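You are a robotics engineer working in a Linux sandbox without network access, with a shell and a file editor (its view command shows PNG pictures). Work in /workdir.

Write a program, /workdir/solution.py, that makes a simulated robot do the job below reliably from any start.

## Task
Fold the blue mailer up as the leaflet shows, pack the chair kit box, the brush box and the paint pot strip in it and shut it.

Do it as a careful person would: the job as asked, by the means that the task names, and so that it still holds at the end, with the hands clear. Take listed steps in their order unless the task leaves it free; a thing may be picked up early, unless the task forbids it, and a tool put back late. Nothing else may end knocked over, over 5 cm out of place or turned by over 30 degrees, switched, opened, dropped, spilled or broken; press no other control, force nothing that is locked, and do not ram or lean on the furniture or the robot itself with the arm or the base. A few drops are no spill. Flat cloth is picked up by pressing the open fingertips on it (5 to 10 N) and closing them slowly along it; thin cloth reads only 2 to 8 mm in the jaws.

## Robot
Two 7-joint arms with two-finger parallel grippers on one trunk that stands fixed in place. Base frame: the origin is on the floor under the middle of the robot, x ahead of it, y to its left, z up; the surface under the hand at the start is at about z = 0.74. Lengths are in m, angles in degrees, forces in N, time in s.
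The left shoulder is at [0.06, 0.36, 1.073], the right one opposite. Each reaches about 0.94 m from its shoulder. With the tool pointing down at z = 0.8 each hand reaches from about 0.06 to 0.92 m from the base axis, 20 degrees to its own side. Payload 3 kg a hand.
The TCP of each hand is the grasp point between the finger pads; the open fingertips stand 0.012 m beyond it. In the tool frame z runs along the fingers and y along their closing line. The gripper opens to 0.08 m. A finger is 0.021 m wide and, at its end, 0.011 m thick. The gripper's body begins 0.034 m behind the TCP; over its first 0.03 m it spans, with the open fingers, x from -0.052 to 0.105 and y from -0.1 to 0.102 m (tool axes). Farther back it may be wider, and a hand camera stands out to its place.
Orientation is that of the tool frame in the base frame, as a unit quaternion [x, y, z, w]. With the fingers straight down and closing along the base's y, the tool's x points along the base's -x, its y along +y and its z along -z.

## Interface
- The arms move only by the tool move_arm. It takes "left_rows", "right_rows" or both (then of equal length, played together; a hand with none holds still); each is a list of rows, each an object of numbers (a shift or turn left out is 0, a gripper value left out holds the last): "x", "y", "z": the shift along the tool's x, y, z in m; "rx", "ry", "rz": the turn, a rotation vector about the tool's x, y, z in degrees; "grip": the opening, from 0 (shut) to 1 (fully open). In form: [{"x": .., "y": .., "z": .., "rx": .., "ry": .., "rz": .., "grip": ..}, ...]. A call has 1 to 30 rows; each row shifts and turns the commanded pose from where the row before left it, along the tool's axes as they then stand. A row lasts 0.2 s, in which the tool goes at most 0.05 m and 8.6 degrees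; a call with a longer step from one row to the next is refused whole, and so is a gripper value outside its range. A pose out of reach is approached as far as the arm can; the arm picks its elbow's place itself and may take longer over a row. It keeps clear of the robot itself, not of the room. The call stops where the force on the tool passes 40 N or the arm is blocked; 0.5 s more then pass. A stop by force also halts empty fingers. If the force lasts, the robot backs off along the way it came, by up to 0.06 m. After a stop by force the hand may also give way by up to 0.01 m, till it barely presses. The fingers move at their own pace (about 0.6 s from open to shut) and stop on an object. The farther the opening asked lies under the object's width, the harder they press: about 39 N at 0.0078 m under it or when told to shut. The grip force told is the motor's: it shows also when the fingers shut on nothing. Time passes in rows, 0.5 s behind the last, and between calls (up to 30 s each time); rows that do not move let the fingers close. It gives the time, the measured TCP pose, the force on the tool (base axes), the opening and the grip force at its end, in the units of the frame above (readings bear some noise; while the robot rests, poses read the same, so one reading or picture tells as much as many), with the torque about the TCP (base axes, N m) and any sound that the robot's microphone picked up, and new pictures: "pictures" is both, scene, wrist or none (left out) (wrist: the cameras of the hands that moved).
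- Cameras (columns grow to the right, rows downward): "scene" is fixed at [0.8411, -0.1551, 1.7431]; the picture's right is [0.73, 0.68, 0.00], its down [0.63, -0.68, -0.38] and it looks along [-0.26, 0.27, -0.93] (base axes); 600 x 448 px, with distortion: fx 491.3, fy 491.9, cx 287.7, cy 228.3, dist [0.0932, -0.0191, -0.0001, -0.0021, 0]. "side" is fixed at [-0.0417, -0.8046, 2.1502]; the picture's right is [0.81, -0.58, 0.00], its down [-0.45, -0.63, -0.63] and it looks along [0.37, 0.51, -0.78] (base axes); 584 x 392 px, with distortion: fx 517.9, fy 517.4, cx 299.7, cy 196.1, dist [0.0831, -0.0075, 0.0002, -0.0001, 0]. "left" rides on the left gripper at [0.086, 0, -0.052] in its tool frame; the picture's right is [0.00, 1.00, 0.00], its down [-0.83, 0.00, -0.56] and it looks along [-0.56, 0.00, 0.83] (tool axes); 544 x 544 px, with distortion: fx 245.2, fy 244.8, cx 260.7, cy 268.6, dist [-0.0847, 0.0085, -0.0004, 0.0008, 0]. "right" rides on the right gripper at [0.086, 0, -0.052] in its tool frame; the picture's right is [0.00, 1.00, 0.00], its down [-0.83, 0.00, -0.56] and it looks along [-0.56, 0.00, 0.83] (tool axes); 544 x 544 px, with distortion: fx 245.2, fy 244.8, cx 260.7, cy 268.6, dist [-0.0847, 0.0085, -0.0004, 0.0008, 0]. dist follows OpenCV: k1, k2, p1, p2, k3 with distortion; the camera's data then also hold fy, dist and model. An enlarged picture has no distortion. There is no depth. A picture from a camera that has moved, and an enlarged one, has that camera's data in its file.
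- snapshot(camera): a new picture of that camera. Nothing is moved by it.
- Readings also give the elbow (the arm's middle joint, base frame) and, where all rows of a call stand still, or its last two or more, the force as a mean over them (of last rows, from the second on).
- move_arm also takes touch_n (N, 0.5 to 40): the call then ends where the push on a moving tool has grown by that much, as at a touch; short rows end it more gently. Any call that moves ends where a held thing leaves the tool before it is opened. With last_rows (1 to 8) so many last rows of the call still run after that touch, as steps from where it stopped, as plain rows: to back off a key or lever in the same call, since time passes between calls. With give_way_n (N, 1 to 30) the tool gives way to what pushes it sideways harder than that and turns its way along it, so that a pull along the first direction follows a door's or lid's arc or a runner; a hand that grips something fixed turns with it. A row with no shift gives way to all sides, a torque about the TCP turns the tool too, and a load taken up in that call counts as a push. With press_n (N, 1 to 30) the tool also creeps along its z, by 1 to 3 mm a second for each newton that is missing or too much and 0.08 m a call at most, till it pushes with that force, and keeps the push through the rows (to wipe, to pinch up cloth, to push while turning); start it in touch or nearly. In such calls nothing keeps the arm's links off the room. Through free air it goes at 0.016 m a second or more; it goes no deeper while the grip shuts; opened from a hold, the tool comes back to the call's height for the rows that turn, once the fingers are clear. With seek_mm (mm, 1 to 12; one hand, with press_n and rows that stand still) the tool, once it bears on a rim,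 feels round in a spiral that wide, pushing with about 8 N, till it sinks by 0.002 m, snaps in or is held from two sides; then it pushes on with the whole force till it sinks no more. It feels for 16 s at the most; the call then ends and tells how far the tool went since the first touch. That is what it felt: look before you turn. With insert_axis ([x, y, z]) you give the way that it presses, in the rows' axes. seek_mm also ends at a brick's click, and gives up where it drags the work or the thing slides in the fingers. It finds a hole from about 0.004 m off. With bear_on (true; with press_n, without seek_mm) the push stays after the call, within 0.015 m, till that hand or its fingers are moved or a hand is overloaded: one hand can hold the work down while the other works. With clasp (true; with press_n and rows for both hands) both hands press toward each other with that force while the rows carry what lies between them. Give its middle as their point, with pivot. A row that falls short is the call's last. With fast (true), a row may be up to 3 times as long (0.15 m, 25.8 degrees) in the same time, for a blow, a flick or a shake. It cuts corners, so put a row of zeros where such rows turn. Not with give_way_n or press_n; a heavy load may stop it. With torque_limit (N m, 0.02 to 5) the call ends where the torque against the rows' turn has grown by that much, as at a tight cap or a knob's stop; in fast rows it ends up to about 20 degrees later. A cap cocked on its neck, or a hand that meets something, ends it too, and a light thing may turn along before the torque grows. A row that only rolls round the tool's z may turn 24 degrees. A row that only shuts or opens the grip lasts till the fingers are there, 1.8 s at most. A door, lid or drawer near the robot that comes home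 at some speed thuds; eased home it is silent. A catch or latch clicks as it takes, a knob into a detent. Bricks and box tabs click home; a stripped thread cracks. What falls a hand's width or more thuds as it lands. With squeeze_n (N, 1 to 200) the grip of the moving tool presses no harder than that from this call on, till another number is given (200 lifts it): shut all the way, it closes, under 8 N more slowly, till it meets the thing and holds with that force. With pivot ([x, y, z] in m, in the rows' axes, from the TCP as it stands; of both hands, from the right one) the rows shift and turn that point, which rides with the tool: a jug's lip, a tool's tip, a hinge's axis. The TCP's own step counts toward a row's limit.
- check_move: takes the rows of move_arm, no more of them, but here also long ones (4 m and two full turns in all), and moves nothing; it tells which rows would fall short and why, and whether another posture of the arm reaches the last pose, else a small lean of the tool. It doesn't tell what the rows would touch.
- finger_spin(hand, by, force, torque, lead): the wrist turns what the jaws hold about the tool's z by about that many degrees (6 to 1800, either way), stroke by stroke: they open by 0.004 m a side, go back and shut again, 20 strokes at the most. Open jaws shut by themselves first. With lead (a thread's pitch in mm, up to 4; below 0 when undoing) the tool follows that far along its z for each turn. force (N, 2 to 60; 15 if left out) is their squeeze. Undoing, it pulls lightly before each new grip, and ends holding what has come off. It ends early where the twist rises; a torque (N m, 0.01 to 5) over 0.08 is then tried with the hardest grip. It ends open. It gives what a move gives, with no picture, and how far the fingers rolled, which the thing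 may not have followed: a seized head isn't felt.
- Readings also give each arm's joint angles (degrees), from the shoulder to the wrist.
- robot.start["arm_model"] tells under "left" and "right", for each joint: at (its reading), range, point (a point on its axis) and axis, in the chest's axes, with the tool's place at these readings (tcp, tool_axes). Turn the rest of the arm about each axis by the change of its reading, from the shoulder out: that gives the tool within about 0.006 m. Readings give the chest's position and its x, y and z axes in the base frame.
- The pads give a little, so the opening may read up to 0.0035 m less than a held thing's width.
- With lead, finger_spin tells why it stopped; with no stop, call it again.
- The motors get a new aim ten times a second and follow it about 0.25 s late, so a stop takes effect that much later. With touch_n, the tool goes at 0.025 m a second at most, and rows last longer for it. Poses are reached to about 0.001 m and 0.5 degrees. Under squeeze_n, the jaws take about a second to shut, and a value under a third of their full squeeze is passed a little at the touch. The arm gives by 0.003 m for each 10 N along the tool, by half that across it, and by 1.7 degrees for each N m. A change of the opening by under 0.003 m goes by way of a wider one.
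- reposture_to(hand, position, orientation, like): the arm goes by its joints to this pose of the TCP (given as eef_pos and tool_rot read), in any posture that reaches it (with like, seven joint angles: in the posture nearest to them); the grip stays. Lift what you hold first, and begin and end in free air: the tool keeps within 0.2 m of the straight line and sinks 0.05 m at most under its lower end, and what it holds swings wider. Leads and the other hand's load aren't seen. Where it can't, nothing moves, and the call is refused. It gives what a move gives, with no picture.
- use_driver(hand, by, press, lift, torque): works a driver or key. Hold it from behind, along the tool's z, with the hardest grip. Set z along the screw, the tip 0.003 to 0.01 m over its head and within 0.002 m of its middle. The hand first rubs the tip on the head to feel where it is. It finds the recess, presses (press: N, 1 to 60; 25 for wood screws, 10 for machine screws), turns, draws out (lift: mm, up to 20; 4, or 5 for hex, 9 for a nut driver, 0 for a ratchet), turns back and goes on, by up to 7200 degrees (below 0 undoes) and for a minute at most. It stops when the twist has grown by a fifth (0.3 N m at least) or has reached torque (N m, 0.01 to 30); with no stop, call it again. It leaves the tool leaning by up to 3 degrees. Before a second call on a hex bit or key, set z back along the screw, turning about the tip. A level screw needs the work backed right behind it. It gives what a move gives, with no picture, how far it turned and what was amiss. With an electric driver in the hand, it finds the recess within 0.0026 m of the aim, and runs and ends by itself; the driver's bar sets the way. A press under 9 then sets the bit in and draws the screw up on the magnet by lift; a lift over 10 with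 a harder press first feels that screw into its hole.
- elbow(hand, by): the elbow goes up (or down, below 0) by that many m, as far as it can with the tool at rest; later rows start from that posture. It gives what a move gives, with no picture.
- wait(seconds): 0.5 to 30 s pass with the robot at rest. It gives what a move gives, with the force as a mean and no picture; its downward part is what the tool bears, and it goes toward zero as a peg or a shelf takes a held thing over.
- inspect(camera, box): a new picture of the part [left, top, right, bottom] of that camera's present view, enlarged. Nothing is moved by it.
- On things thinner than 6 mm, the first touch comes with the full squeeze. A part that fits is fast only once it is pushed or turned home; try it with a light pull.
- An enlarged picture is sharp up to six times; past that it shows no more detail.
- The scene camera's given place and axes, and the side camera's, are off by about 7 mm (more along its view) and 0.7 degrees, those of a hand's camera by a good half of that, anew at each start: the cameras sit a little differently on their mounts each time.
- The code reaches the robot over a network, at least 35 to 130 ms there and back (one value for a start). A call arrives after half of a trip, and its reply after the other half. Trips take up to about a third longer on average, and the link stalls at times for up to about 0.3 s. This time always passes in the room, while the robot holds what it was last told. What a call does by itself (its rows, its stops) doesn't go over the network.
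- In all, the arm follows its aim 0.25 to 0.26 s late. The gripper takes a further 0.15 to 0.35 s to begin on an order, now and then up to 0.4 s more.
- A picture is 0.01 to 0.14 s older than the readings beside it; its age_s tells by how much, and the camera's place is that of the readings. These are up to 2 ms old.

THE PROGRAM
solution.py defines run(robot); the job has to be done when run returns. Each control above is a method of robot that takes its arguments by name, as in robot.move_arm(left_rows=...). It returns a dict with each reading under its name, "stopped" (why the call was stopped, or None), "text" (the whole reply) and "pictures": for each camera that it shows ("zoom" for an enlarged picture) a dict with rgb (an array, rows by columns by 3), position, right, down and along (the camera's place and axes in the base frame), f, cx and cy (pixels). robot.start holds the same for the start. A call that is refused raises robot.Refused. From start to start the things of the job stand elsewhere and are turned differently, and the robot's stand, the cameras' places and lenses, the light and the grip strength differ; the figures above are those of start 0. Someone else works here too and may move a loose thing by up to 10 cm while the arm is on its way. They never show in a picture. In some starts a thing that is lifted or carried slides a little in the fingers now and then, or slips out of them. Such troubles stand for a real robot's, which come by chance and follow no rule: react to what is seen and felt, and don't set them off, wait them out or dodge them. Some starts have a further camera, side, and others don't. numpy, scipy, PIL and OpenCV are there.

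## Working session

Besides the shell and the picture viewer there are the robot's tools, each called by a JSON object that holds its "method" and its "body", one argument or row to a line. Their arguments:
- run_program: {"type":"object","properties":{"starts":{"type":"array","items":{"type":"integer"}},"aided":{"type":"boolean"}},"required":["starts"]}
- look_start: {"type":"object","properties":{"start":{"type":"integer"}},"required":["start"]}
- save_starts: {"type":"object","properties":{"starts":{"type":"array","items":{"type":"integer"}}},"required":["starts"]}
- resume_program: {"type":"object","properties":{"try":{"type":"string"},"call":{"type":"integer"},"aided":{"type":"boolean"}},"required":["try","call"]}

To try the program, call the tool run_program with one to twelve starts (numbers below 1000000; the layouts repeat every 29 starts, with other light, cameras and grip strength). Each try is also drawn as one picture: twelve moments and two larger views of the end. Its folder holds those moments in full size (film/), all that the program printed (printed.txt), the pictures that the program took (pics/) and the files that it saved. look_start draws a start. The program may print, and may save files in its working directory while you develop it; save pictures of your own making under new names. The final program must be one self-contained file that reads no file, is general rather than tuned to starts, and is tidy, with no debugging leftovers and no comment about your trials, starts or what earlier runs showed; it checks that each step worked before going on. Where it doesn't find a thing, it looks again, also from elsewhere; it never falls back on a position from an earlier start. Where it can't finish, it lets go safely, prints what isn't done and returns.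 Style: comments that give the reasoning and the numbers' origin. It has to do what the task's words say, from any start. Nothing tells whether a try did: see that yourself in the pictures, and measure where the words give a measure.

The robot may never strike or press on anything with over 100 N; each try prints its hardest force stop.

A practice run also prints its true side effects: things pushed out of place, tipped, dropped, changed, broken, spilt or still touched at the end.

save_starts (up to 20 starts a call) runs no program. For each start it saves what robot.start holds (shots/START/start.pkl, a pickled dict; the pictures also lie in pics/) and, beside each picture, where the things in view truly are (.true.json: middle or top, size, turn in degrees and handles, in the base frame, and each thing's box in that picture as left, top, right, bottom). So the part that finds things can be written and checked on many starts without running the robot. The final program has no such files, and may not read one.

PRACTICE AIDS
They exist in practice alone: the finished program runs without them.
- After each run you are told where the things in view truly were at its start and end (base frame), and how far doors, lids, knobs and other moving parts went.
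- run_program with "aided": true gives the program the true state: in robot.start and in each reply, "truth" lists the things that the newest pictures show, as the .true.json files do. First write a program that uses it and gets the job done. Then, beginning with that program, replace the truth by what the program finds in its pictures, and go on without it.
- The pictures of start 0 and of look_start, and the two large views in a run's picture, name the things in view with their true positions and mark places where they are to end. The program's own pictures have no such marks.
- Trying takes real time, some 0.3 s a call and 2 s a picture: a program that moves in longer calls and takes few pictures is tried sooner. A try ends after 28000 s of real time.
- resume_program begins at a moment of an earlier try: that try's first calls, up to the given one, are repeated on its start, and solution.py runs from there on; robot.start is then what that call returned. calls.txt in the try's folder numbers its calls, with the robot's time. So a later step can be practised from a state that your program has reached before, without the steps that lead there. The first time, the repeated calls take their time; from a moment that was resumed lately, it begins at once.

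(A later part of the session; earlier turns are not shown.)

```bash
cd /workdir; cmp solution.py tmp/final092.py && echo same; wc -l solution.py; ls dev dev/src; ls runs | tail -20
```

```text
same
1837 solution.py
dev:
build
ch.py
ch_old.py
ch_old2.py
e1.py
e10.py
e11.py
e12.py
e13.py
e14.py
e15.py
e16.py
e17.py
e18.py
e19.py
e2.py
e20.py
e21.py
e22.py
e23.py
e24.py
e25.py
e26.py
e27.py
e28.py
e29.py
e3.py
e30.py
e31.py
e4.py
e5.py
e6.py
e7.py
e8.py
e9.py
ed.py
f
final
lay.py
layouts.py
layouts2.py
lg
lib.py
lint.py
mk.sh
ortho.py
pics
real.py
rs.py
rs2.py
rsum
sheet.py
sim.py
sm
src
t1.py
v
vis0.py
vt.py

dev/src:
a_base.py
b_card.py
c_eyes.py
c_spy.py
c_truth.py
c_vision.py
d_plan.py
e_job.py
m.py
m_survey.py
z_dev.py
088_start84
089_start84
090_start84
091_start84
092_start86
092_start87
092_start88
092_start89
092_start90
092_start91
092_start92
092_start93
092_start95
092_start96
092_start98
092_start99
093_start68
093_start74
093_start82
093_start87
```

```bash
cd /workdir; wc -l dev/src/*; sed -n 1,330p dev/src/e_job.py
```

```text
   263 dev/src/a_base.py
    86 dev/src/b_card.py
   283 dev/src/c_eyes.py
    38 dev/src/c_spy.py
    26 dev/src/c_truth.py
   193 dev/src/c_vision.py
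   131 dev/src/d_plan.py
   879 dev/src/e_job.py
    13 dev/src/m.py
     2 dev/src/m_survey.py
    87 dev/src/z_dev.py
  2001 total

# ------------------------------------------------------------------------- poses at the card

def lookout(side, shift=(0, 0, 0)):
    """From here the hand's camera sees the whole box, and the hand is clear of the other one."""
    return camera_pose(np.array([side * 227.0, -66.0, 320.0]) + shift, np.array([0.0, 50.0, 115.0]))


def across(side, lean, pitch=0.0):
    """Tool axes with the closing line across a side wall and the body leaning outward."""
    return rot(X, pitch) @ rot(Y, side * lean) @ axes(-Z, -X)


def aside(side):
    """Half way between the lookout and the poses with the camera on top, so the wrist turns the near way."""
    return Pose((side * 240, -20, 230), across(side, 25))


def resting(point, R, gap=None):
    """The pose in which the lowest corner of the shut fingertips is as high as the point."""
    return tip(np.asarray(point) + Z * (FINGER_HALF * abs(R[2, 0]) + FINGER_THICK * abs(R[2, 1])), R, gap=gap)


class Pinch:
    """A grip on the front wall, near one end of it and leaning outward to make room for the other hand."""

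    def __init__(self, side, x=58.0, height=57.0, lean=30.0):
        self.side, self.x, self.height, self.lean = side, x, height, lean

    def pose(self, angle, y=-HALF_DEPTH, z=HALF_CARD):
        """The hand's pose when the wall stands at the angle over its crease at (y, z)."""
        c, s = cs(angle)
        R = rot(X, 90 - angle) @ rot(Y, self.side * self.lean) @ axes(-Z, -self.side * Y)
        return Pose((self.side * self.x, y - self.height * c, z + self.height * s), R)

    def fork(self, angle, slope, depth, below, gap):
        """Open jaws, sloping down toward the wall; the lower pad reaches depth past its edge, below it."""
        (c, s), (C, S) = cs(angle), cs(slope)
        along, off = depth - FINGER_END, gap / 2 - below
        return Pose((self.side * self.x, -HALF_DEPTH - FRONT_HEIGHT * c - HALF_CARD * s + along * C + off * S,
                     HALF_CARD + FRONT_HEIGHT * s - HALF_CARD * c - along * S + off * C), self.pose(slope).R, gap)


def straddle(side, x, z, lean, gap):
    """Open jaws across a side wall, the end of the outer pad at (x, z)."""
    return tip((side * x, -4, z), across(side, lean), y=-side * gap / 2, gap=gap)


def level_hand(side, slope):
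    """Tool axes of a hand that comes level from the side to grip a flap that rises at this slope."""
    return rot(X, slope - 90) @ leaning(outward(side), 90)


def tuck_pose(side, back, lid, tuck, stretch=0.0, least=0.0):
    """A grip on the side of the tuck flap, 48 from its crease, for these angles of the three creases."""
    slope = back + lid + tuck
    return Pose((side * 60, *(on_lid(back, lid, LID_LENGTH) + (48 + stretch) * np.array(cs(slope)))),
                level_hand(side, max(slope, least)))


def grasp_pose(thing, y, z):
    """Jaws across the thing, y off its middle and z over the table; leaning if it lies beyond the arm's reach."""
    p = ROOM.local(thing.point((0, y, z)))
    out = p[:2] - SHOULDER[RIGHT]
    lean = np.degrees(np.arcsin(np.clip((np.linalg.norm(out) + 5 - REACH) / WRIST, 0, 0.25)))
    return Pose(p, rot((out[1], -out[0], 0), lean) @ rot(Z, (thing.yaw + 45) % 180 - 45) @ axes(-Z, Y))


def tipped(y, z, angle):
    """Where (y, z) goes when the floor panel is tipped up about its back crease."""
    c, s = cs(angle)
    return HALF_DEPTH - (HALF_DEPTH - y) * c + z * s, (HALF_DEPTH - y) * s + z * c


# ----------------------------------------------------------------------------------- the job

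class Job:
    OVERHANG = 32.0      # of the front wall past the table's edge: room for a finger under it

    def __init__(self, robot):
        self.arms = Arms(robot)
        self.eyes = Eyes(self.arms)
        self.fold = dict(FLAT)       # the creases' angles as last seen or as expected
        self.pinch = None            # the grip that holds the box now
        self.edge = self.front_at_rest = None

    @property
    def box(self):
        return self.arms.frame

    def lid_angles(self):
        return self.fold['back wall'], self.fold['lid'], self.fold['tuck flap']

    def expect(self, angles):
        self.fold.update(angles)

    def look(self, *loose, was=None):
        """Measures the box's place and the loose creases, which may also still be as they were."""
        arms = self.arms
        folds = [self.fold] + ([{**self.fold, **{name: was[name] for name in loose}}] if was and loose else [])
        shifts = [(0, 0, 0), (0, -50, 30), (0, 60, 30)]
        if any(name.endswith('ear') for name in loose):      # from the first, a flat front ear is seen edge on
            shifts.reverse()
        for shift in shifts:
            free = [side for side in NAME if not self.is_holder(side)]
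            arms.together({side: [lookout(side, shift).opened(80)] for side in free})
            for side in free:
                arms.relax(side)
            fit = self.eyes.fit_box(free, self.box, folds, loose)
            if fit:
                arms.frame = fit[0]
                self.fold.update(fit[1])
                if self.pinch:
                    self.pinch.x = abs(arms.pose(self.pinch.side).p[0])
                return
            self.let_go()
        raise Trouble('the box is not to be seen')

    def withdraw(self):
        """After trouble: sets down or lets go what the hands hold, and takes them away along their fingers."""
        arms = self.arms
        for side in sorted(NAME, key=self.is_holder):
            arms.catch_up(side)
            with contextlib.suppress(Trouble):
                if arms.holds_thing(side):
                    arms.go(side, arms.aimed(side).moved(z=20 - arms.aimed(side).p[2]), step=10, touch_n=5)
                    arms.grip(side, arms.gap(side) + 12)
                elif self.is_holder(side) and arms.holds_card(side):
                    self.let_go()
            with contextlib.suppress(Trouble):
                if not arms.holds_thing(side):
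                    arms.grip(side, 32 if 1.5 < arms.gap(side) < 12 else None, squeeze_n=200)
                if arms.aimed(side).p[2] < 200:
                    clear = arms.aimed(side).back(70)
                    arms.go(side, clear, clear.moved(z=max(200 - clear.p[2], 0)), step=20)
        if self.pinch:
            self.pinch = None
            self.expect({'front wall': self.front_at_rest})

    def do(self, what, act, *loose):
        """Does a step as far as it goes, and then looks at the creases that it moves."""
        was = dict(self.fold)
        try:
            act()
        except Trouble as trouble:
            print(f'Trying to {what}: {trouble}.')
            self.withdraw()
            with contextlib.suppress(Trouble):
                self.arms.together({side: [aside(side)] for side in NAME})
        self.look(*loose, was=was)

    def attempt(self, what, act, loose, done):
        for _ in range(3):
            self.do(what, act, *loose)
            if done():
                return
        raise Trouble(f'three tries to {what} have failed')

    def is_holder(self, side):
        return self.pinch is not None and self.pinch.side == side

    def folded(self, least, *creases):
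        return all(self.fold[name] > least for name in creases)

    # ------------------------------------------------------------------- sliding the blank

    def blank_goal(self):
        x = self.edge - self.OVERHANG + HALF_DEPTH + FRONT_HEIGHT
        return best_place(self.eyes.clearance, [x], [-90.0], outline_points(20) @ ((1.05, 0, 0), (0, 1, 0)))[0]

    def blank_at_edge(self):
        goal = self.blank_goal()
        return abs(self.box.x - goal.x) < 7 and -10 < self.box.y - goal.y < 30 and abs(wrap(self.box.yaw + 90)) < 4

    def carry(self, cage, frames):
        arms, blank = self.arms, self.box
        low = 1.5        # higher, a fingertip may ride up on the card; lower, it may stick to the table
        half_way = frames[len(frames) // 2].yaw
        half_way = blank.yaw + wrap(half_way - blank.yaw)
        # The fingertips stay square to the card; of the four ways, that with most travel in the wrist.
        turns = {side: 90 * round((roll - half_way) / 90) for side, roll in ((LEFT, 30), (RIGHT, 75))}

        def corner(frame, side, out, z, gap=None):       # a hand leans about the corner of its fingertips
            (place, way), square = cage[side], rot(Z, turns[side]) @ axes(-Z, Y)
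            lean, _ = reach_corner(side, frame.point((*place, 0))[:2], frame.R[:2, :2] @ way)
            x, y, _ = square.T @ (*(-FINGER_THICK * way), 0)
            return tip((*(place + (out - FINGER_THICK) * way), z), rot((way[1], -way[0], 0), lean) @ square, x, y, gap)

        def both(*spots, **options):
            return arms.together({side: [corner(self.box, side, *spot) for spot in spots] for side in NAME}, **options)

        self.turn_wrists({side: blank.pose(corner(blank, side, 12, 130)) for side in NAME})
        both((12, 130, 0), (12, 40))
        if not self.eyes.blank_still_at(blank, self.fold):
            return both((12, 130))
        both((12, 15))
        both((12, 5), step=8)
        slide = {side: [ROOM.local_pose(frame.pose(corner(frame, side, 1, low))) for frame in frames] for side in NAME}
        if (both((12, low), (1, low), step=2, touch_n=10)
                or arms.together(slide, step=9, turn=2.6, frame=ROOM, touch_n=16)):
            raise Trouble('a fingertip has caught')
        arms.frame = frames[-1]
        both((6, 2), (10, 25), step=8)
        both((25, 130))

    def turn_wrists(self, goals):
        """Goes to downward poses by way of the wrists' middle, so that neither turns into its stop."""
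        self.arms.together({side: [Pose(ROOM.local((goal.p + self.arms.aim[side].p) / 2), rot(Z, 45) @ axes(-Z, Y)),
                                   ROOM.local_pose(goal)] for side, goal in goals.items()}, frame=ROOM)

    def bring_blank(self):
        """Slides the blank to the table's edge, with its front wall toward the robot."""
        for _ in range(12):
            if self.blank_at_edge():
                return
            plan = plan_carry(self.box, self.blank_goal(), cages_on_table(self.fold), self.edge, self.eyes.clearance)
            if not plan:
                raise Trouble('no two corners of the blank are in reach')
            try:
                self.carry(*plan)
            except Trouble as trouble:
                print(f'Sliding the blank: {trouble}.')
                self.withdraw()
            self.arms.frame = self.eyes.find_blank(self.box, self.fold)
            for side in NAME:
                self.arms.relax(side)
        raise Trouble('the blank does not come to the edge')

    # ---------------------------------------------------------------------- holding the box

    def pin(self, side, x, y, azimuth, joints=None):
        """Holds the flat card down at (x, y) with the shut fingers, leaning out of the other hand's way."""
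        arms, R = self.arms, leaning(azimuth, 32)
        arms.go(side, resting((x, y, 110), R, gap=0))
        if joints:
            arms.reposture(side, arms.aimed(side), joints)
        else:
            arms.relax(side)
        arms.go(side, resting((x, y, 40), R))
        arms.go(side, resting((x, y, 8), R), step=10)
        arms.press(side, 6)
        arms.press(side, 25, bear_on=True)
        for _ in range(2):       # a leaning hand also pushes sideways, by 3.5 N for each mm it is off
            drift = arms.force(side) * (1, 1, 0)
            if np.linalg.norm(drift) > 2:
                arms.go(side, *[arms.aimed(side).moved(*drift / 3.5)] * 3, press_n=25, bear_on=True,
                        insert_axis=[float(v) for v in R.T @ -Z])

    def lift_off(self, side, out=80.0):
        here = self.arms.aimed(side)
        self.arms.go(side, here.moved(z=20), here.moved(x=side * out, z=130), aside(side))

    def check_pinch(self, side, what):
        if not self.arms.holds_card(side):
            raise Trouble(f'the {what} is not in the jaws')

    def bear_down(self):
        self.check_pinch(self.pinch.side, 'front wall')
        self.arms.press(self.pinch.side, 5, rows=4)
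        self.arms.press(self.pinch.side, 10, rows=3, bear_on=True)

    def hold(self, side):
        """Has this hand hold the box by its front wall and press it to the table."""
        if self.is_holder(side):
            return
        if self.pinch:
            self.let_go()
            self.look()
        if self.fold['front wall'] < 60:         # too low for the hand's body
            self.overfold_front()
            self.look('front wall', 'back wall')
        arms, pinch = self.arms, Pinch(side)
        pose = pinch.pose(min(self.fold['front wall'] + 2, 88))
        arms.go(side, pose.back(60).moved(z=30).opened(48), pose.back(40))
        arms.go(side, pose, step=20)
        arms.grip(side, 0)
        self.check_pinch(side, 'front wall')
        self.pinch = pinch
        arms.go(side, pinch.pose(90))
        self.bear_down()
        self.expect({'front wall': 90})

    def let_go(self):
        if self.pinch:
            arms, side = self.arms, self.pinch.side
            arms.go(side, self.pinch.pose(max(self.front_at_rest, 64)))
            arms.grip(side, 32)
            arms.go(side, arms.aimed(side).back(70), lookout(side))
            self.pinch = None
            self.expect({'front wall': self.front_at_rest})

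    def make_room(self, areas, hands=()):
        """Slides the held box to where it and these areas round it are clear, and these poses in reach."""
        arms, pinch, angle = self.arms, self.pinch, self.fold['front wall']
        areas = areas + [area(RIGHT, -135, 135, 50, 245, high=True)]        # under the lid
        areas += [area(side, 0, 228 if self.fold[part(side, 'outer wall')] < 20 else 135, -60, 60) for side in NAME]
        goal, cost = best_place(self.eyes.clearance, np.arange(self.edge + 67, 680, 6), np.arange(-102.0, -65, 6),
                                np.vstack(areas), hands)
        if cost(self.box) > cost(goal) + 25 or self.box.x < self.edge + 60:
            arms.go(pinch.side, pinch.pose(angle, z=2.5))
            arms.frame = goal
            arms.go(pinch.side, pinch.pose(angle, z=2.5), pinch.pose(angle), step=15, turn=3)
            self.bear_down()

    def tuck_approach(self, side):
        """The poses that lead to the grip on the tuck flap."""
        grip = tuck_pose(side, *self.lid_angles(), least=60 if self.fold['lid'] < -20 else 0)     # clear of the table
        return [grip.moved(x=side * 100, y=-30, z=90).opened(80), grip.moved(x=side * 55, z=8), grip]

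    def room_for_tuck(self, side, *areas):
        poses = self.tuck_approach(side)
        y = poses[-1].p[1]
        self.make_room([area(side, 90, 190, y - 100, y + 70), area(side, 90, 330, y - 60, y + 30), *areas],
                       [(side, pose) for pose in poses])

    def take_tuck(self, side):
        self.arms.go(side, aside(side), *self.tuck_approach(side), step=30)
        self.arms.grip(side, 0)
        self.check_pinch(side, 'tuck flap')

    def swing(self, side, *keys, count=8):
        """Leads the held tuck flap through these (back wall, lid, tuck, stretch)."""
        self.arms.go(side, *[tuck_pose(side, *key) for key in between(keys, count)], step=15)

    def drop_tuck(self, side):
        self.arms.grip(side, 64)
        here = self.arms.aimed(side)
        self.arms.go(side, here.back(100), here.back(140).moved(z=80), aside(side))

    # ------------------------------------------------------------------------ front and back
```

```bash
cd /workdir; sed -n 330,720p dev/src/e_job.py
```

```text
    # ------------------------------------------------------------------------ front and back

    def raise_walls(self):
        """Forks the front wall up at the table's edge, then turns the floor over onto the pinned lid."""
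        arms, pinch = self.arms, Pinch(RIGHT, x=62.0, height=57.5, lean=0.0)
        start, slope, end = self.fold['front wall'], 48.0, 56.0
        arms.go(LEFT, aside(LEFT))
        self.pin(LEFT, -45, 5, 150)
        fork = pinch.fork(start, slope, 22, 4, 48)
        arms.go(RIGHT, fork.moved(y=-21, z=110).opened(48), fork.moved(y=-21), step=30)
        arms.go(RIGHT, fork, step=8)
        arms.go(RIGHT, *[pinch.fork(*key, 0, 48) for key in between([(start, slope, 22), (end, end, 20)], 11)],
                *[pinch.fork(end, end, 20, 0, gap) for gap in (38, 28, 18, 10, 3)])
        arms.grip(RIGHT, 0)
        self.expect({'front wall': 28})
        self.check_pinch(RIGHT, 'front wall')
        arms.go(LEFT, arms.aimed(LEFT).moved(z=20), arms.aimed(LEFT).moved(z=60))
        if self.box.x > 540:     # on a far table the lid is only in reach while the floor overhangs
            held = arms.aimed(RIGHT)
            arms.frame = Frame(max(self.box.x - 100, 535), self.box.y, self.box.yaw)
            arms.go(RIGHT, held, step=12)
        self.pin(LEFT, -62, 200, 150, joints=(-25, 52, 30, 86, 10, 55, 55))      # elbow out, clear of the right wrist

        def page(angle):     # the floor turned up about its back crease, the hand nearly as it was
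            return pinch.pose(end + angle / 21, *tipped(-HALF_DEPTH - 0.5, HALF_CARD, angle))

        # Turned by 128, the back wall stays at about 50 once the floor lies flat again.
        arms.go(RIGHT, *map(page, np.linspace(5, 128, 22)), *map(page, np.linspace(123, 60, 10)))
        self.check_pinch(RIGHT, 'front wall')
        self.lift_off(LEFT)
        box = self.box
        arms.frame = Frame(max(box.x + 15, self.edge + 75), box.y, box.yaw)
        arms.go(RIGHT, pinch.pose(80, z=6), step=8, turn=3)
        arms.press(RIGHT, 5, rows=10)
        pinch.height = (arms.pose(RIGHT).p[2] - HALF_CARD) / cs(80)[1]      # the wall slips a little in the jaws
        arms.go(RIGHT, pinch.pose(80))
        self.pinch, self.front_at_rest = pinch, 45.0
        self.expect({'front wall': 80, 'back wall': 51})
        self.bear_down()
        self.room_for_tuck(LEFT)

    def crease_lid(self):
        """With the tuck flap for a handle, folds the back wall far in, the lid back and the tuck in.

        The lid then hangs back, out of the hands' way, and its weight no longer opens the back wall.
        """
        self.hold(RIGHT)
        self.take_tuck(LEFT)
        back, lid, tuck = self.lid_angles()
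        # Wall and lid are one straight strut.  It kinks the right way if it is pushed together while the
        # wall is still near its rest and the tuck is bent backward: to 22 over level, if the wrist goes so far.
        slope = max(22, back + lid + tuck - (self.arms.spare_roll(LEFT) - 2.5) / 1.15)
        kinked = (back + 19, -33, slope + 14 - back, 0)
        keys = [(back + 2, 0, slope - 2 - back, 2), kinked] if lid > -20 else [kinked]
        self.swing(LEFT, (back, lid, tuck, 0), *keys, count=6)
        self.swing(LEFT, kinked, (99, -50, -10, 0), count=8)
        self.swing(LEFT, (99, -50, -10, 0), (138, -100, 40, 0), count=14)
        self.swing(LEFT, (138, -100, 40, 0), (112, -95, 88, 0), (70, -45, 48, 0))
        self.check_pinch(LEFT, 'tuck flap')
        self.drop_tuck(LEFT)
        self.expect({'back wall': 62, 'lid': -47, 'tuck flap': 42})

    def overfold_front(self):
        """Presses the front wall down to over 150, from where it springs back to nearly upright.

        A side wall only locks over a front wall that stands at 81 or more.
        """
        arms, R = self.arms, across(RIGHT, 12)
        arms.go(LEFT, aside(LEFT))
        self.pin(LEFT, -140, -10, 180)
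        self.let_go()

        def on_wall(angle):
            c, s = cs(angle)
            y, z = -HALF_DEPTH - 54 * c - HALF_CARD * s, HALF_CARD + 54 * s - HALF_CARD * c
            return tip((42, y, z), R, x=-FINGER_HALF)

        c, s = cs(min(self.fold['front wall'], 48))
        under = tip((42, -HALF_DEPTH - FRONT_HEIGHT * c - 30, FRONT_HEIGHT * s - 13), R)
        arms.go(RIGHT, under.moved(z=75).opened(0), under)
        arms.go(RIGHT, on_wall(90), *map(on_wall, np.linspace(97, 138, 7)), step=10)
        way, crease = unit((0, 0.3, -0.95)), resting((42, -HALF_DEPTH - FINGER_HALF, HALF_CARD), R)
        arms.press(RIGHT, 8, 16, way=way)
        for _ in range(7):
            arms.press(RIGHT, 25, way=way, rows=3)
            _, y, z = arms.pose(RIGHT).p - crease.p
            if np.degrees(np.arctan2(z, y)) < 28:        # the fingertips' lower edge, as seen from the crease
                break
        arms.go(RIGHT, *map(on_wall, np.linspace(135, 90, 7)), tip((42, -85, 50), R), tip((42, -85, 110), R), step=15)
        arms.go(RIGHT, lookout(RIGHT))
        self.lift_off(LEFT)
        self.front_at_rest = 86.0
        self.expect({'front wall': 86, **{ear(side, FRONT): -14 for side in NAME}})      # the table bent these back

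    # ---------------------------------------------------------------------------- side walls

    def fold_ear(self, side, end):
        """One finger of the open jaws sweeps the ear round to 171; it springs back to about 85."""
        wall = self.fold[END[end] + ' wall']
        yields = wall < 75       # a back wall that no side holds yet gives way to the push
        # Through the ear, the finger first drags such a wall upright and later pushes it back.
        turns = (0, 15, 70, 110, 171) if yields else (90, 171)
        walls = (wall, 80, 84, 68, wall - 16) if yields else (wall + 2, wall)
        R, gap = across(side, 20, 10 if end == BACK and not yields else 0), 44

        def finger(x, y, z):
            return tip((side * x, end * y, z), R, y=side * (gap + FINGER_THICK) / 2)

        def on_ear(angle):       # 33 from the ear's crease and 28 up the wall
            (c, s), (C, S) = cs(angle), cs(np.interp(angle, turns, walls))
            up, inward = np.interp(angle, (50, 95), (57, 28)), 33 * s - HALF_CARD * c
            normal = unit((s, c * S))
            off = normal * (abs(normal) @ (FINGER_THICK / 2, FINGER_HALF))
            # An ear that leans over the finger bears on it with its top edge, and would wedge under
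            # the flare of the shank; so until the ear is upright the fingertip keeps near that edge.
            z = HALF_CARD + np.interp(angle, (70, 100), (57 - 16 / S, 28)) * S + inward * C
            return finger(EAR_CREASE + 33 * c + HALF_CARD * s + off[0], HALF_DEPTH + up * C - inward * S + off[1],
                          max(np.interp(angle, (110, 140), (37, 28 if yields else 37)), z))

        arms, y = self.arms, HALF_DEPTH + 64 * cs(walls[0])[0] + (38 if end == FRONT else 26)
        arms.go(side, finger(165, y, 130).opened(gap), finger(165, y, 42))
        arms.go(side, finger(120, y, 42), on_ear(0), step=12)
        arms.go(side, *map(on_ear, np.linspace(10, 171, 17)), *map(on_ear, np.arange(156, 60, -15)),
                on_ear(66).moved(z=55), step=25)
        self.expect({ear(side, end): 85})

    def fold_ears(self, side):
        self.hold(-side)
        self.make_room([area(side, 90, 230, -110, 150)])
        for end in (BACK, FRONT):
            if not self.folded(70, ear(side, end)):
                self.fold_ear(side, end)
        self.arms.go(side, self.arms.aimed(side).moved(x=side * 40, z=80))

    def raise_side(self, side):
        """Tips the box up so that a finger gets under the side wall, and creases the wall upright."""
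        rigid = self.folded(60, part(-side, 'inner wall'))       # the front wall is locked to the floor
        self.hold(-side)
        self.make_room([area(side, 90, 305 + 25 * rigid, -90, 40)])
        arms, pinch, R = self.arms, self.pinch, leaning(outward(side), 50)
        tilt = 26.0 if rigid else 30.0

        def finger(x, y, z):
            return tip((side * x, y, z), R, x=FINGER_HALF)

        def under(angle, tilt, radius=108.0):
            c, s = cs(angle)
            y, z = tipped(np.interp(angle, (30, 70), (-27, -1)), radius * s, tilt)
            return finger(HALF_WIDTH + radius * c, y - 11, z)

        def holder(tilt):
            return pinch.pose(90 + rigid * tilt, *tipped(-HALF_DEPTH, 1.0, tilt))

        entry = finger(202, tipped(-27, 0, tilt)[0] - 11, 19)
        arms.go(side, aside(side), entry.back(100).moved(z=30).opened(0), entry.back(60))
        arms.go(-side, *map(holder, np.linspace(0, tilt, 8)))
        arms.go(side, entry.back(36).moved(z=-12 * rigid), entry,        # dipping under the wall's end
                under(0, tilt, 112), *[under(a, tilt) for a in np.linspace(5, 30, 6)], step=12)
        keys = between([(30, tilt), (55, 0)], 8)
        arms.together({side: [under(*key) for key in keys], -side: [holder(t) for _, t in keys]})
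        self.bear_down()
        arms.go(side, *[under(a, 0, 104) for a in np.linspace(61, 97, 7)])
        arms.go(side, finger(60, -12, 94), finger(50, -12, 80), step=8)      # on over the top, creasing that too
        arms.go(side, *[finger(x, -12, z) for x, z in ((70, 105), (130, 112), (190, 110), (210, 150))], step=20)
        arms.go(side, aside(side))
        self.expect(dict(zip(side_wall(side), (45, 38, 10))))

    def roll_in(self, side):
        """Straddles the raised wall with the open jaws, and rolls its upper half down inside."""
        def rolling(keys, count):        # the jaws would flutter at steps of under 3
            return [straddle(side, x, z, lean, 4 * round(gap / 4)) for x, z, lean, gap in between(keys, count)]

        # The inner finger sticks to the card, so it first swings on an arc about the wall's foot.  The outer
        # one keeps low: it lifts a wall whose upper half is already curled out of the inner one's way.
        arc = [(237, 40, 40, 80), (204, 44, 40, 80), (172, 47, 45, 80), (142, 47, 45, 80), (118, 43, 45, 80),
               (90, 52, 45, 56), (90, 38, 40, 52), (90, 33, 40, 40)]
        down = [arc[-1], (90, 34, 27, 36), (90, 35, 15, 36), (90.5, 34, 4, 36), (91, 29, 0, 32)]
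        self.arms.go(side, straddle(side, 245, 130, 40, 80), straddle(side, *arc[0]), *rolling(arc[:5], 4))
        self.arms.go(side, *rolling(arc[4:], 6))
        self.let_go()        # with the upper half past level the jaws hold the box, and the wrists would meet
        self.arms.go(side, *rolling(down, 4))

    def press_home(self, side):
        """Eased off by 4, the jaws bring the tab over its slot; loosely shut, they let the palm push it home."""
        arms = self.arms
        arms.press(side, 6, 15)
        z = arms.pose(side).p[2] - FINGER_END + 4
        shut = straddle(side, 90.2, z, 0, 9.6).opened(0)
        for gap in (27, 21, 15, 10):
            arms.go(side, *[straddle(side, 90.2, z, 0, gap)] * 3)
        arms.go(side, shut, shut, shut)
        arms.go(side, shut, shut, shut, squeeze_n=5)
        arms.press(side, 6, 15, 28)
        arms.grip(side, 28, squeeze_n=200)
        arms.press(side, 6, 28)      # without the jaws' friction the wall top comes down level

    def roll_side(self, side):
        arms = self.arms
        arms.heard = ''
        try:
            self.roll_in(side)
            self.press_home(side)
        finally:     # a wall that has not locked springs against the jaws, and the box would come up with them
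            arms.go(side, *[arms.pose(side).back(5).opened(80)] * 4, squeeze_n=200)
        arms.go(side, straddle(side, 130, 110, 0, 80), straddle(side, 155, 170, 0, 80))
        self.expect({name: 90 for name in (*side_wall(side), ear(side, FRONT), ear(side, BACK))})
        self.expect({'back wall': max(self.fold['back wall'], 84)})

    def lock_first_side(self, side):
        """The wall top only comes down over upright ears, so the other hand holds the back wall up."""
        self.hold(-side)
        self.room_for_tuck(-side, area(side, 90, 240, -50, 30))
        self.let_go()
        self.look('back wall', 'lid', 'tuck flap')
        self.take_tuck(-side)
        back, lid, tuck = self.lid_angles()
        # Folded to 80, the tuck's spring keeps the free floor panel down on the table; yet it slides a little.
        self.swing(-side, (back, lid, max(tuck, 60 - back - lid), 0), (back + 4, lid, 80, 0), (97, -35, 80, 0))
        self.expect({'back wall': 90, 'lid': -30, 'tuck flap': 82})
        self.arms.go(side, lookout(side))
        for _ in range(3):
            fit = self.eyes.fit_box([side], self.box, [self.fold], ('back wall', 'lid', 'tuck flap'))
            if not fit:
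                raise Trouble('the held box is not to be seen')
            self.arms.frame = fit[0]
            if fit[1]['back wall'] > 86:
                break
            self.arms.go(-side, tuck_pose(-side, 97, -35, 80), step=8)
        self.roll_side(side)
        self.swing(-side, (97, -35, 80, 0), (86, -42, 45, 0))
        self.drop_tuck(-side)
        self.expect({'back wall': 88, 'lid': -49, 'tuck flap': 46})

    def lock_second_side(self, side):
        self.hold(-side)
        self.make_room([area(side, 90, 240, -40, 30)])
        self.roll_side(side)

    def build_side(self, side, lock):
        ears, wall = (ear(side, BACK), ear(side, FRONT)), side_wall(side)
        self.attempt(f'fold the {NAME[side]} ears in', lambda: self.fold_ears(side), ('back wall', *ears),
                     lambda: self.folded(70, *ears))
        self.attempt(f'raise the {NAME[side]} wall', lambda: self.raise_side(side), wall,
                     lambda: self.folded(30, wall[0]))
        try:
            self.attempt(f'lock the {NAME[side]} wall', lambda: lock(side), ('back wall', 'lid', *wall),
                         lambda: self.folded(80, wall[0]) and 'click' in self.arms.heard)
        except Trouble:          # a wall that stays upright by itself is locked, even if no click was heard
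            if not self.folded(80, wall[0]):
                raise
        self.expect({name: 90 for name in wall})

    # --------------------------------------------------------------------------------- the lid

    def fold_wing(self, side):
        """Pinches the wing round to 66, then pushes it flat on the lid; it springs back to about 94."""
        self.hold(-side)
        self.make_room([area(side, 90, 220, 50, 200, high=True)])
        arms, (back, lid, _) = self.arms, self.lid_angles()
        slope = max(back + lid + 8, 30)

        def at(slope, out, off, turn, gap, finger=False):
            normal = np.cross(X, (0, *cs(slope)))
            c, s = cs(turn)
            closing = side * normal * c - X * s
            R = axes(np.cross(-Y, closing), closing)
            p = (side * (WING_CREASE + out), *on_lid(back + 3, slope - back - 3, 57, off))
            return tip(p, R, y=-side * gap / 2, gap=gap) if finger else Pose(p, R, gap)

        def pinching(angle, turn, gap):
            return at(slope, *(50 * np.array(cs(angle))), turn, gap)

        def pushing(slope, out, off, share):     # the lid gives way under the push, to 22 below level
            return at(slope - (slope + 22) * share, out, off, 66, 24, finger=True)

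        push = [(19, 41, 0), (4, 44, 0), (-10, 43, 0.05), (-23, 39, 0.18), (-35, 33, 0.36), (-46, 25, 0.55),
                (-54, 16, 0.75), (-57, 6, 1)]
        arms.go(side, at(slope, 110, 70, 60, 70), at(slope, 85, 25, 38, 70), pinching(0, 38, 70), step=30)
        arms.go(side, *[pinching(*key) for key in between([(0, 38, 70), (38, 38, 8)], 10)],
                *[pinching(a, a, 8) for a in np.linspace(44, 66, 5)])
        arms.go(side, *[pushing(slope, *key) for key in push[:3]], step=5)
        arms.go(side, *[pushing(slope, *key) for key in push[3:]], step=8, turn=4)
        arms.go(side, *[pushing(slope - 8, *key) for key in push[-2:0:-1]], step=12)
        arms.go(side, *[pushing(slope, *key, 0) for key in ((10, 50), (20, 85), (90, 110))], step=20)
        self.expect({part(side, 'lid wing'): 94, 'lid': -63})

    def pin_side(self, side):
        """Lays a nearly level hand on a side wall's top, where the lid passes it."""
        arms, R = self.arms, leaning(outward(side), 86)

        def at(x, z):
            return tip((side * x, -34, z), R, x=-FINGER_HALF)

        arms.go(side, aside(side), at(155, 120).opened(0), at(85.5, 95))
        arms.go(side, at(85.5, 74), step=10)
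        arms.press(side, 6)
        arms.press(side, 22, bear_on=True)

    def shut(self):
        """Lifts the lid from behind, then lowers it with the open jaws astride the tuck's crease.

        One finger bears on the lid and the other bends the tuck in, so its edge passes the front wall.
        """
        arms, side, gap = self.arms, LEFT, 62.0
        back, lid, _ = self.lid_angles()
        back, slope = min(back, 86), min(back + lid + 11, 105)
        self.pin_side(-side)

        def hand(yz, roll, gap, x=50.0):
            return tip((side * x, *yz), level_hand(side, roll - 90), gap=gap)

        def behind(slope, roll, off=-15.0, x=50.0):
            return hand(on_lid(86, slope - 86, 76, off), roll, 0, x)

        def astride(opening, from_crease, roll, gap=gap):    # placed by where the back finger meets the lid
            c, s = cs(roll)
            spot = on_lid(back, 180 - back - opening, LID_LENGTH - from_crease, -HALF_CARD)
            return hand(spot + (gap / 2 * c + FINGER_HALF * s, gap / 2 * s - FINGER_HALF * c), roll, gap)

        def bending(opening, tuck, down_tuck):       # the front finger meets the tuck that far from its crease
            corner = HALF_CARD * np.tan(np.radians(tuck / 2))
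            c, s = cs(tuck)
            skew = np.degrees(np.arcsin((down_tuck + corner) * s / gap))
            return astride(opening, gap * cs(skew)[0] - (down_tuck + corner) * c - corner, 180 - opening + skew)

        arms.go(side, aside(side), behind(min(slope + 40, 105), 180, x=190), behind(slope, 180, -36, x=130),
                behind(slope, 180, -36), step=30)
        arms.go(side, *[behind(*key) for key in [(slope, 175)] + between([(slope, 175), (105, 120)], 7)], step=12)
        arms.go(side, *[astride(75, 20, 122, g) for g in np.linspace(0, gap, 6)])
        # The tuck is bent no further than its way in needs: its spring against the wall keeps the lid shut.
        keys = [(72, 40, 50), (62, 62, 50), (54, 82, 49), (46, 98, 47), (38, 107, 45), (32, 107, 42), (26, 105, 33),
                (21, 103, 24)]
        arms.go(side, *[bending(*key) for key in between(keys[:6], 5)])
        for key in between(keys[5:], 2):
            arms.go(side, bending(*key), step=3)
            if arms.force(side)[2] > 20:         # the tuck's way in takes up to 12 N
                raise Trouble('the tuck has come down on something')
        # The front finger lets go; the back one stays where it is on the lid and takes it on down.
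        down = between([(21, 183, gap), (18, 177, 80), (7, 177, 80)], 6)
        arms.go(side, *[astride(opening, 60.5, roll, width) for opening, roll, width in down], touch_n=18)
        here = arms.aimed(side)
        arms.go(side, here.moved(z=25), step=8)
        arms.go(side, here.moved(z=60), here.back(100).moved(z=110), aside(side))
        self.lift_off(-side, 100)
        self.expect({'back wall': 88, 'lid': 80, 'tuck flap': 95, 'front wall': 85})

    def press_lid(self):
        """Presses the tucked lid down to level, and feels whether it stays there."""
        arms, R = self.arms, across(LEFT, 10)

        def at(opening):
            return resting((0, *on_lid(88, 92 - opening, 84, -HALF_CARD)), R)

        arms.go(LEFT, at(32).moved(z=50).opened(0), at(32))
        arms.go(LEFT, *map(at, np.linspace(28, -1.5, 10)), touch_n=20)
        arms.go(LEFT, at(22), step=10)
        arms.go(LEFT, *map(at, np.linspace(21, -1.5, 18)), touch_n=1.5)
        height = arms.pose(LEFT).p[2] - at(0).p[2]
        arms.go(LEFT, at(0).moved(z=100))
        self.expect({'back wall': 90, 'lid': 90 - height / 1.5, 'tuck flap': 88})
        return height < 4

    def close(self):
        for _ in range(3):
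            if not self.folded(55, 'lid'):
                self.attempt('tuck the lid in', self.shut, ('lid', 'tuck flap'), lambda: self.folded(55, 'lid'))
            try:
                level = self.press_lid()
            except Trouble as trouble:
                print(f'Pressing the lid: {trouble}.')
                self.withdraw()
                level = False
            self.look('lid', 'tuck flap')
            if level and self.folded(70, 'lid'):
                return
        raise Trouble('the lid does not stay down')

    # --------------------------------------------------------------------------------- packing

    def search(self, name):
        """Looks for the thing on the board, and then from elsewhere and farther round."""
        board, box = ROOM.local(self.eyes.board.origin), ROOM.local(self.box.point((130, -60, 0)))
        top = THING_HEIGHT + BOARD_HEIGHT / 2        # it may lie on the board or beside it
        for target, azimuth, within in ((board, -150, 210), (board, -80, 300), ((board + box) / 2, -170, 300),
                                        (box, -120, 300)):
            self.arms.go(RIGHT, viewpoint(RIGHT, target, azimuth, 110, 290).opened(80), frame=ROOM)
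            self.arms.relax(RIGHT)
            thing = self.eyes.find_thing(self.eyes.shoot([RIGHT]), name, target[:2], within, top)
            if thing and (abs(self.box.local(thing.origin)[:2]) > (HALF_WIDTH, HALF_DEPTH)).any():
                return thing
        raise Trouble(f'the {name} is not to be seen')
```

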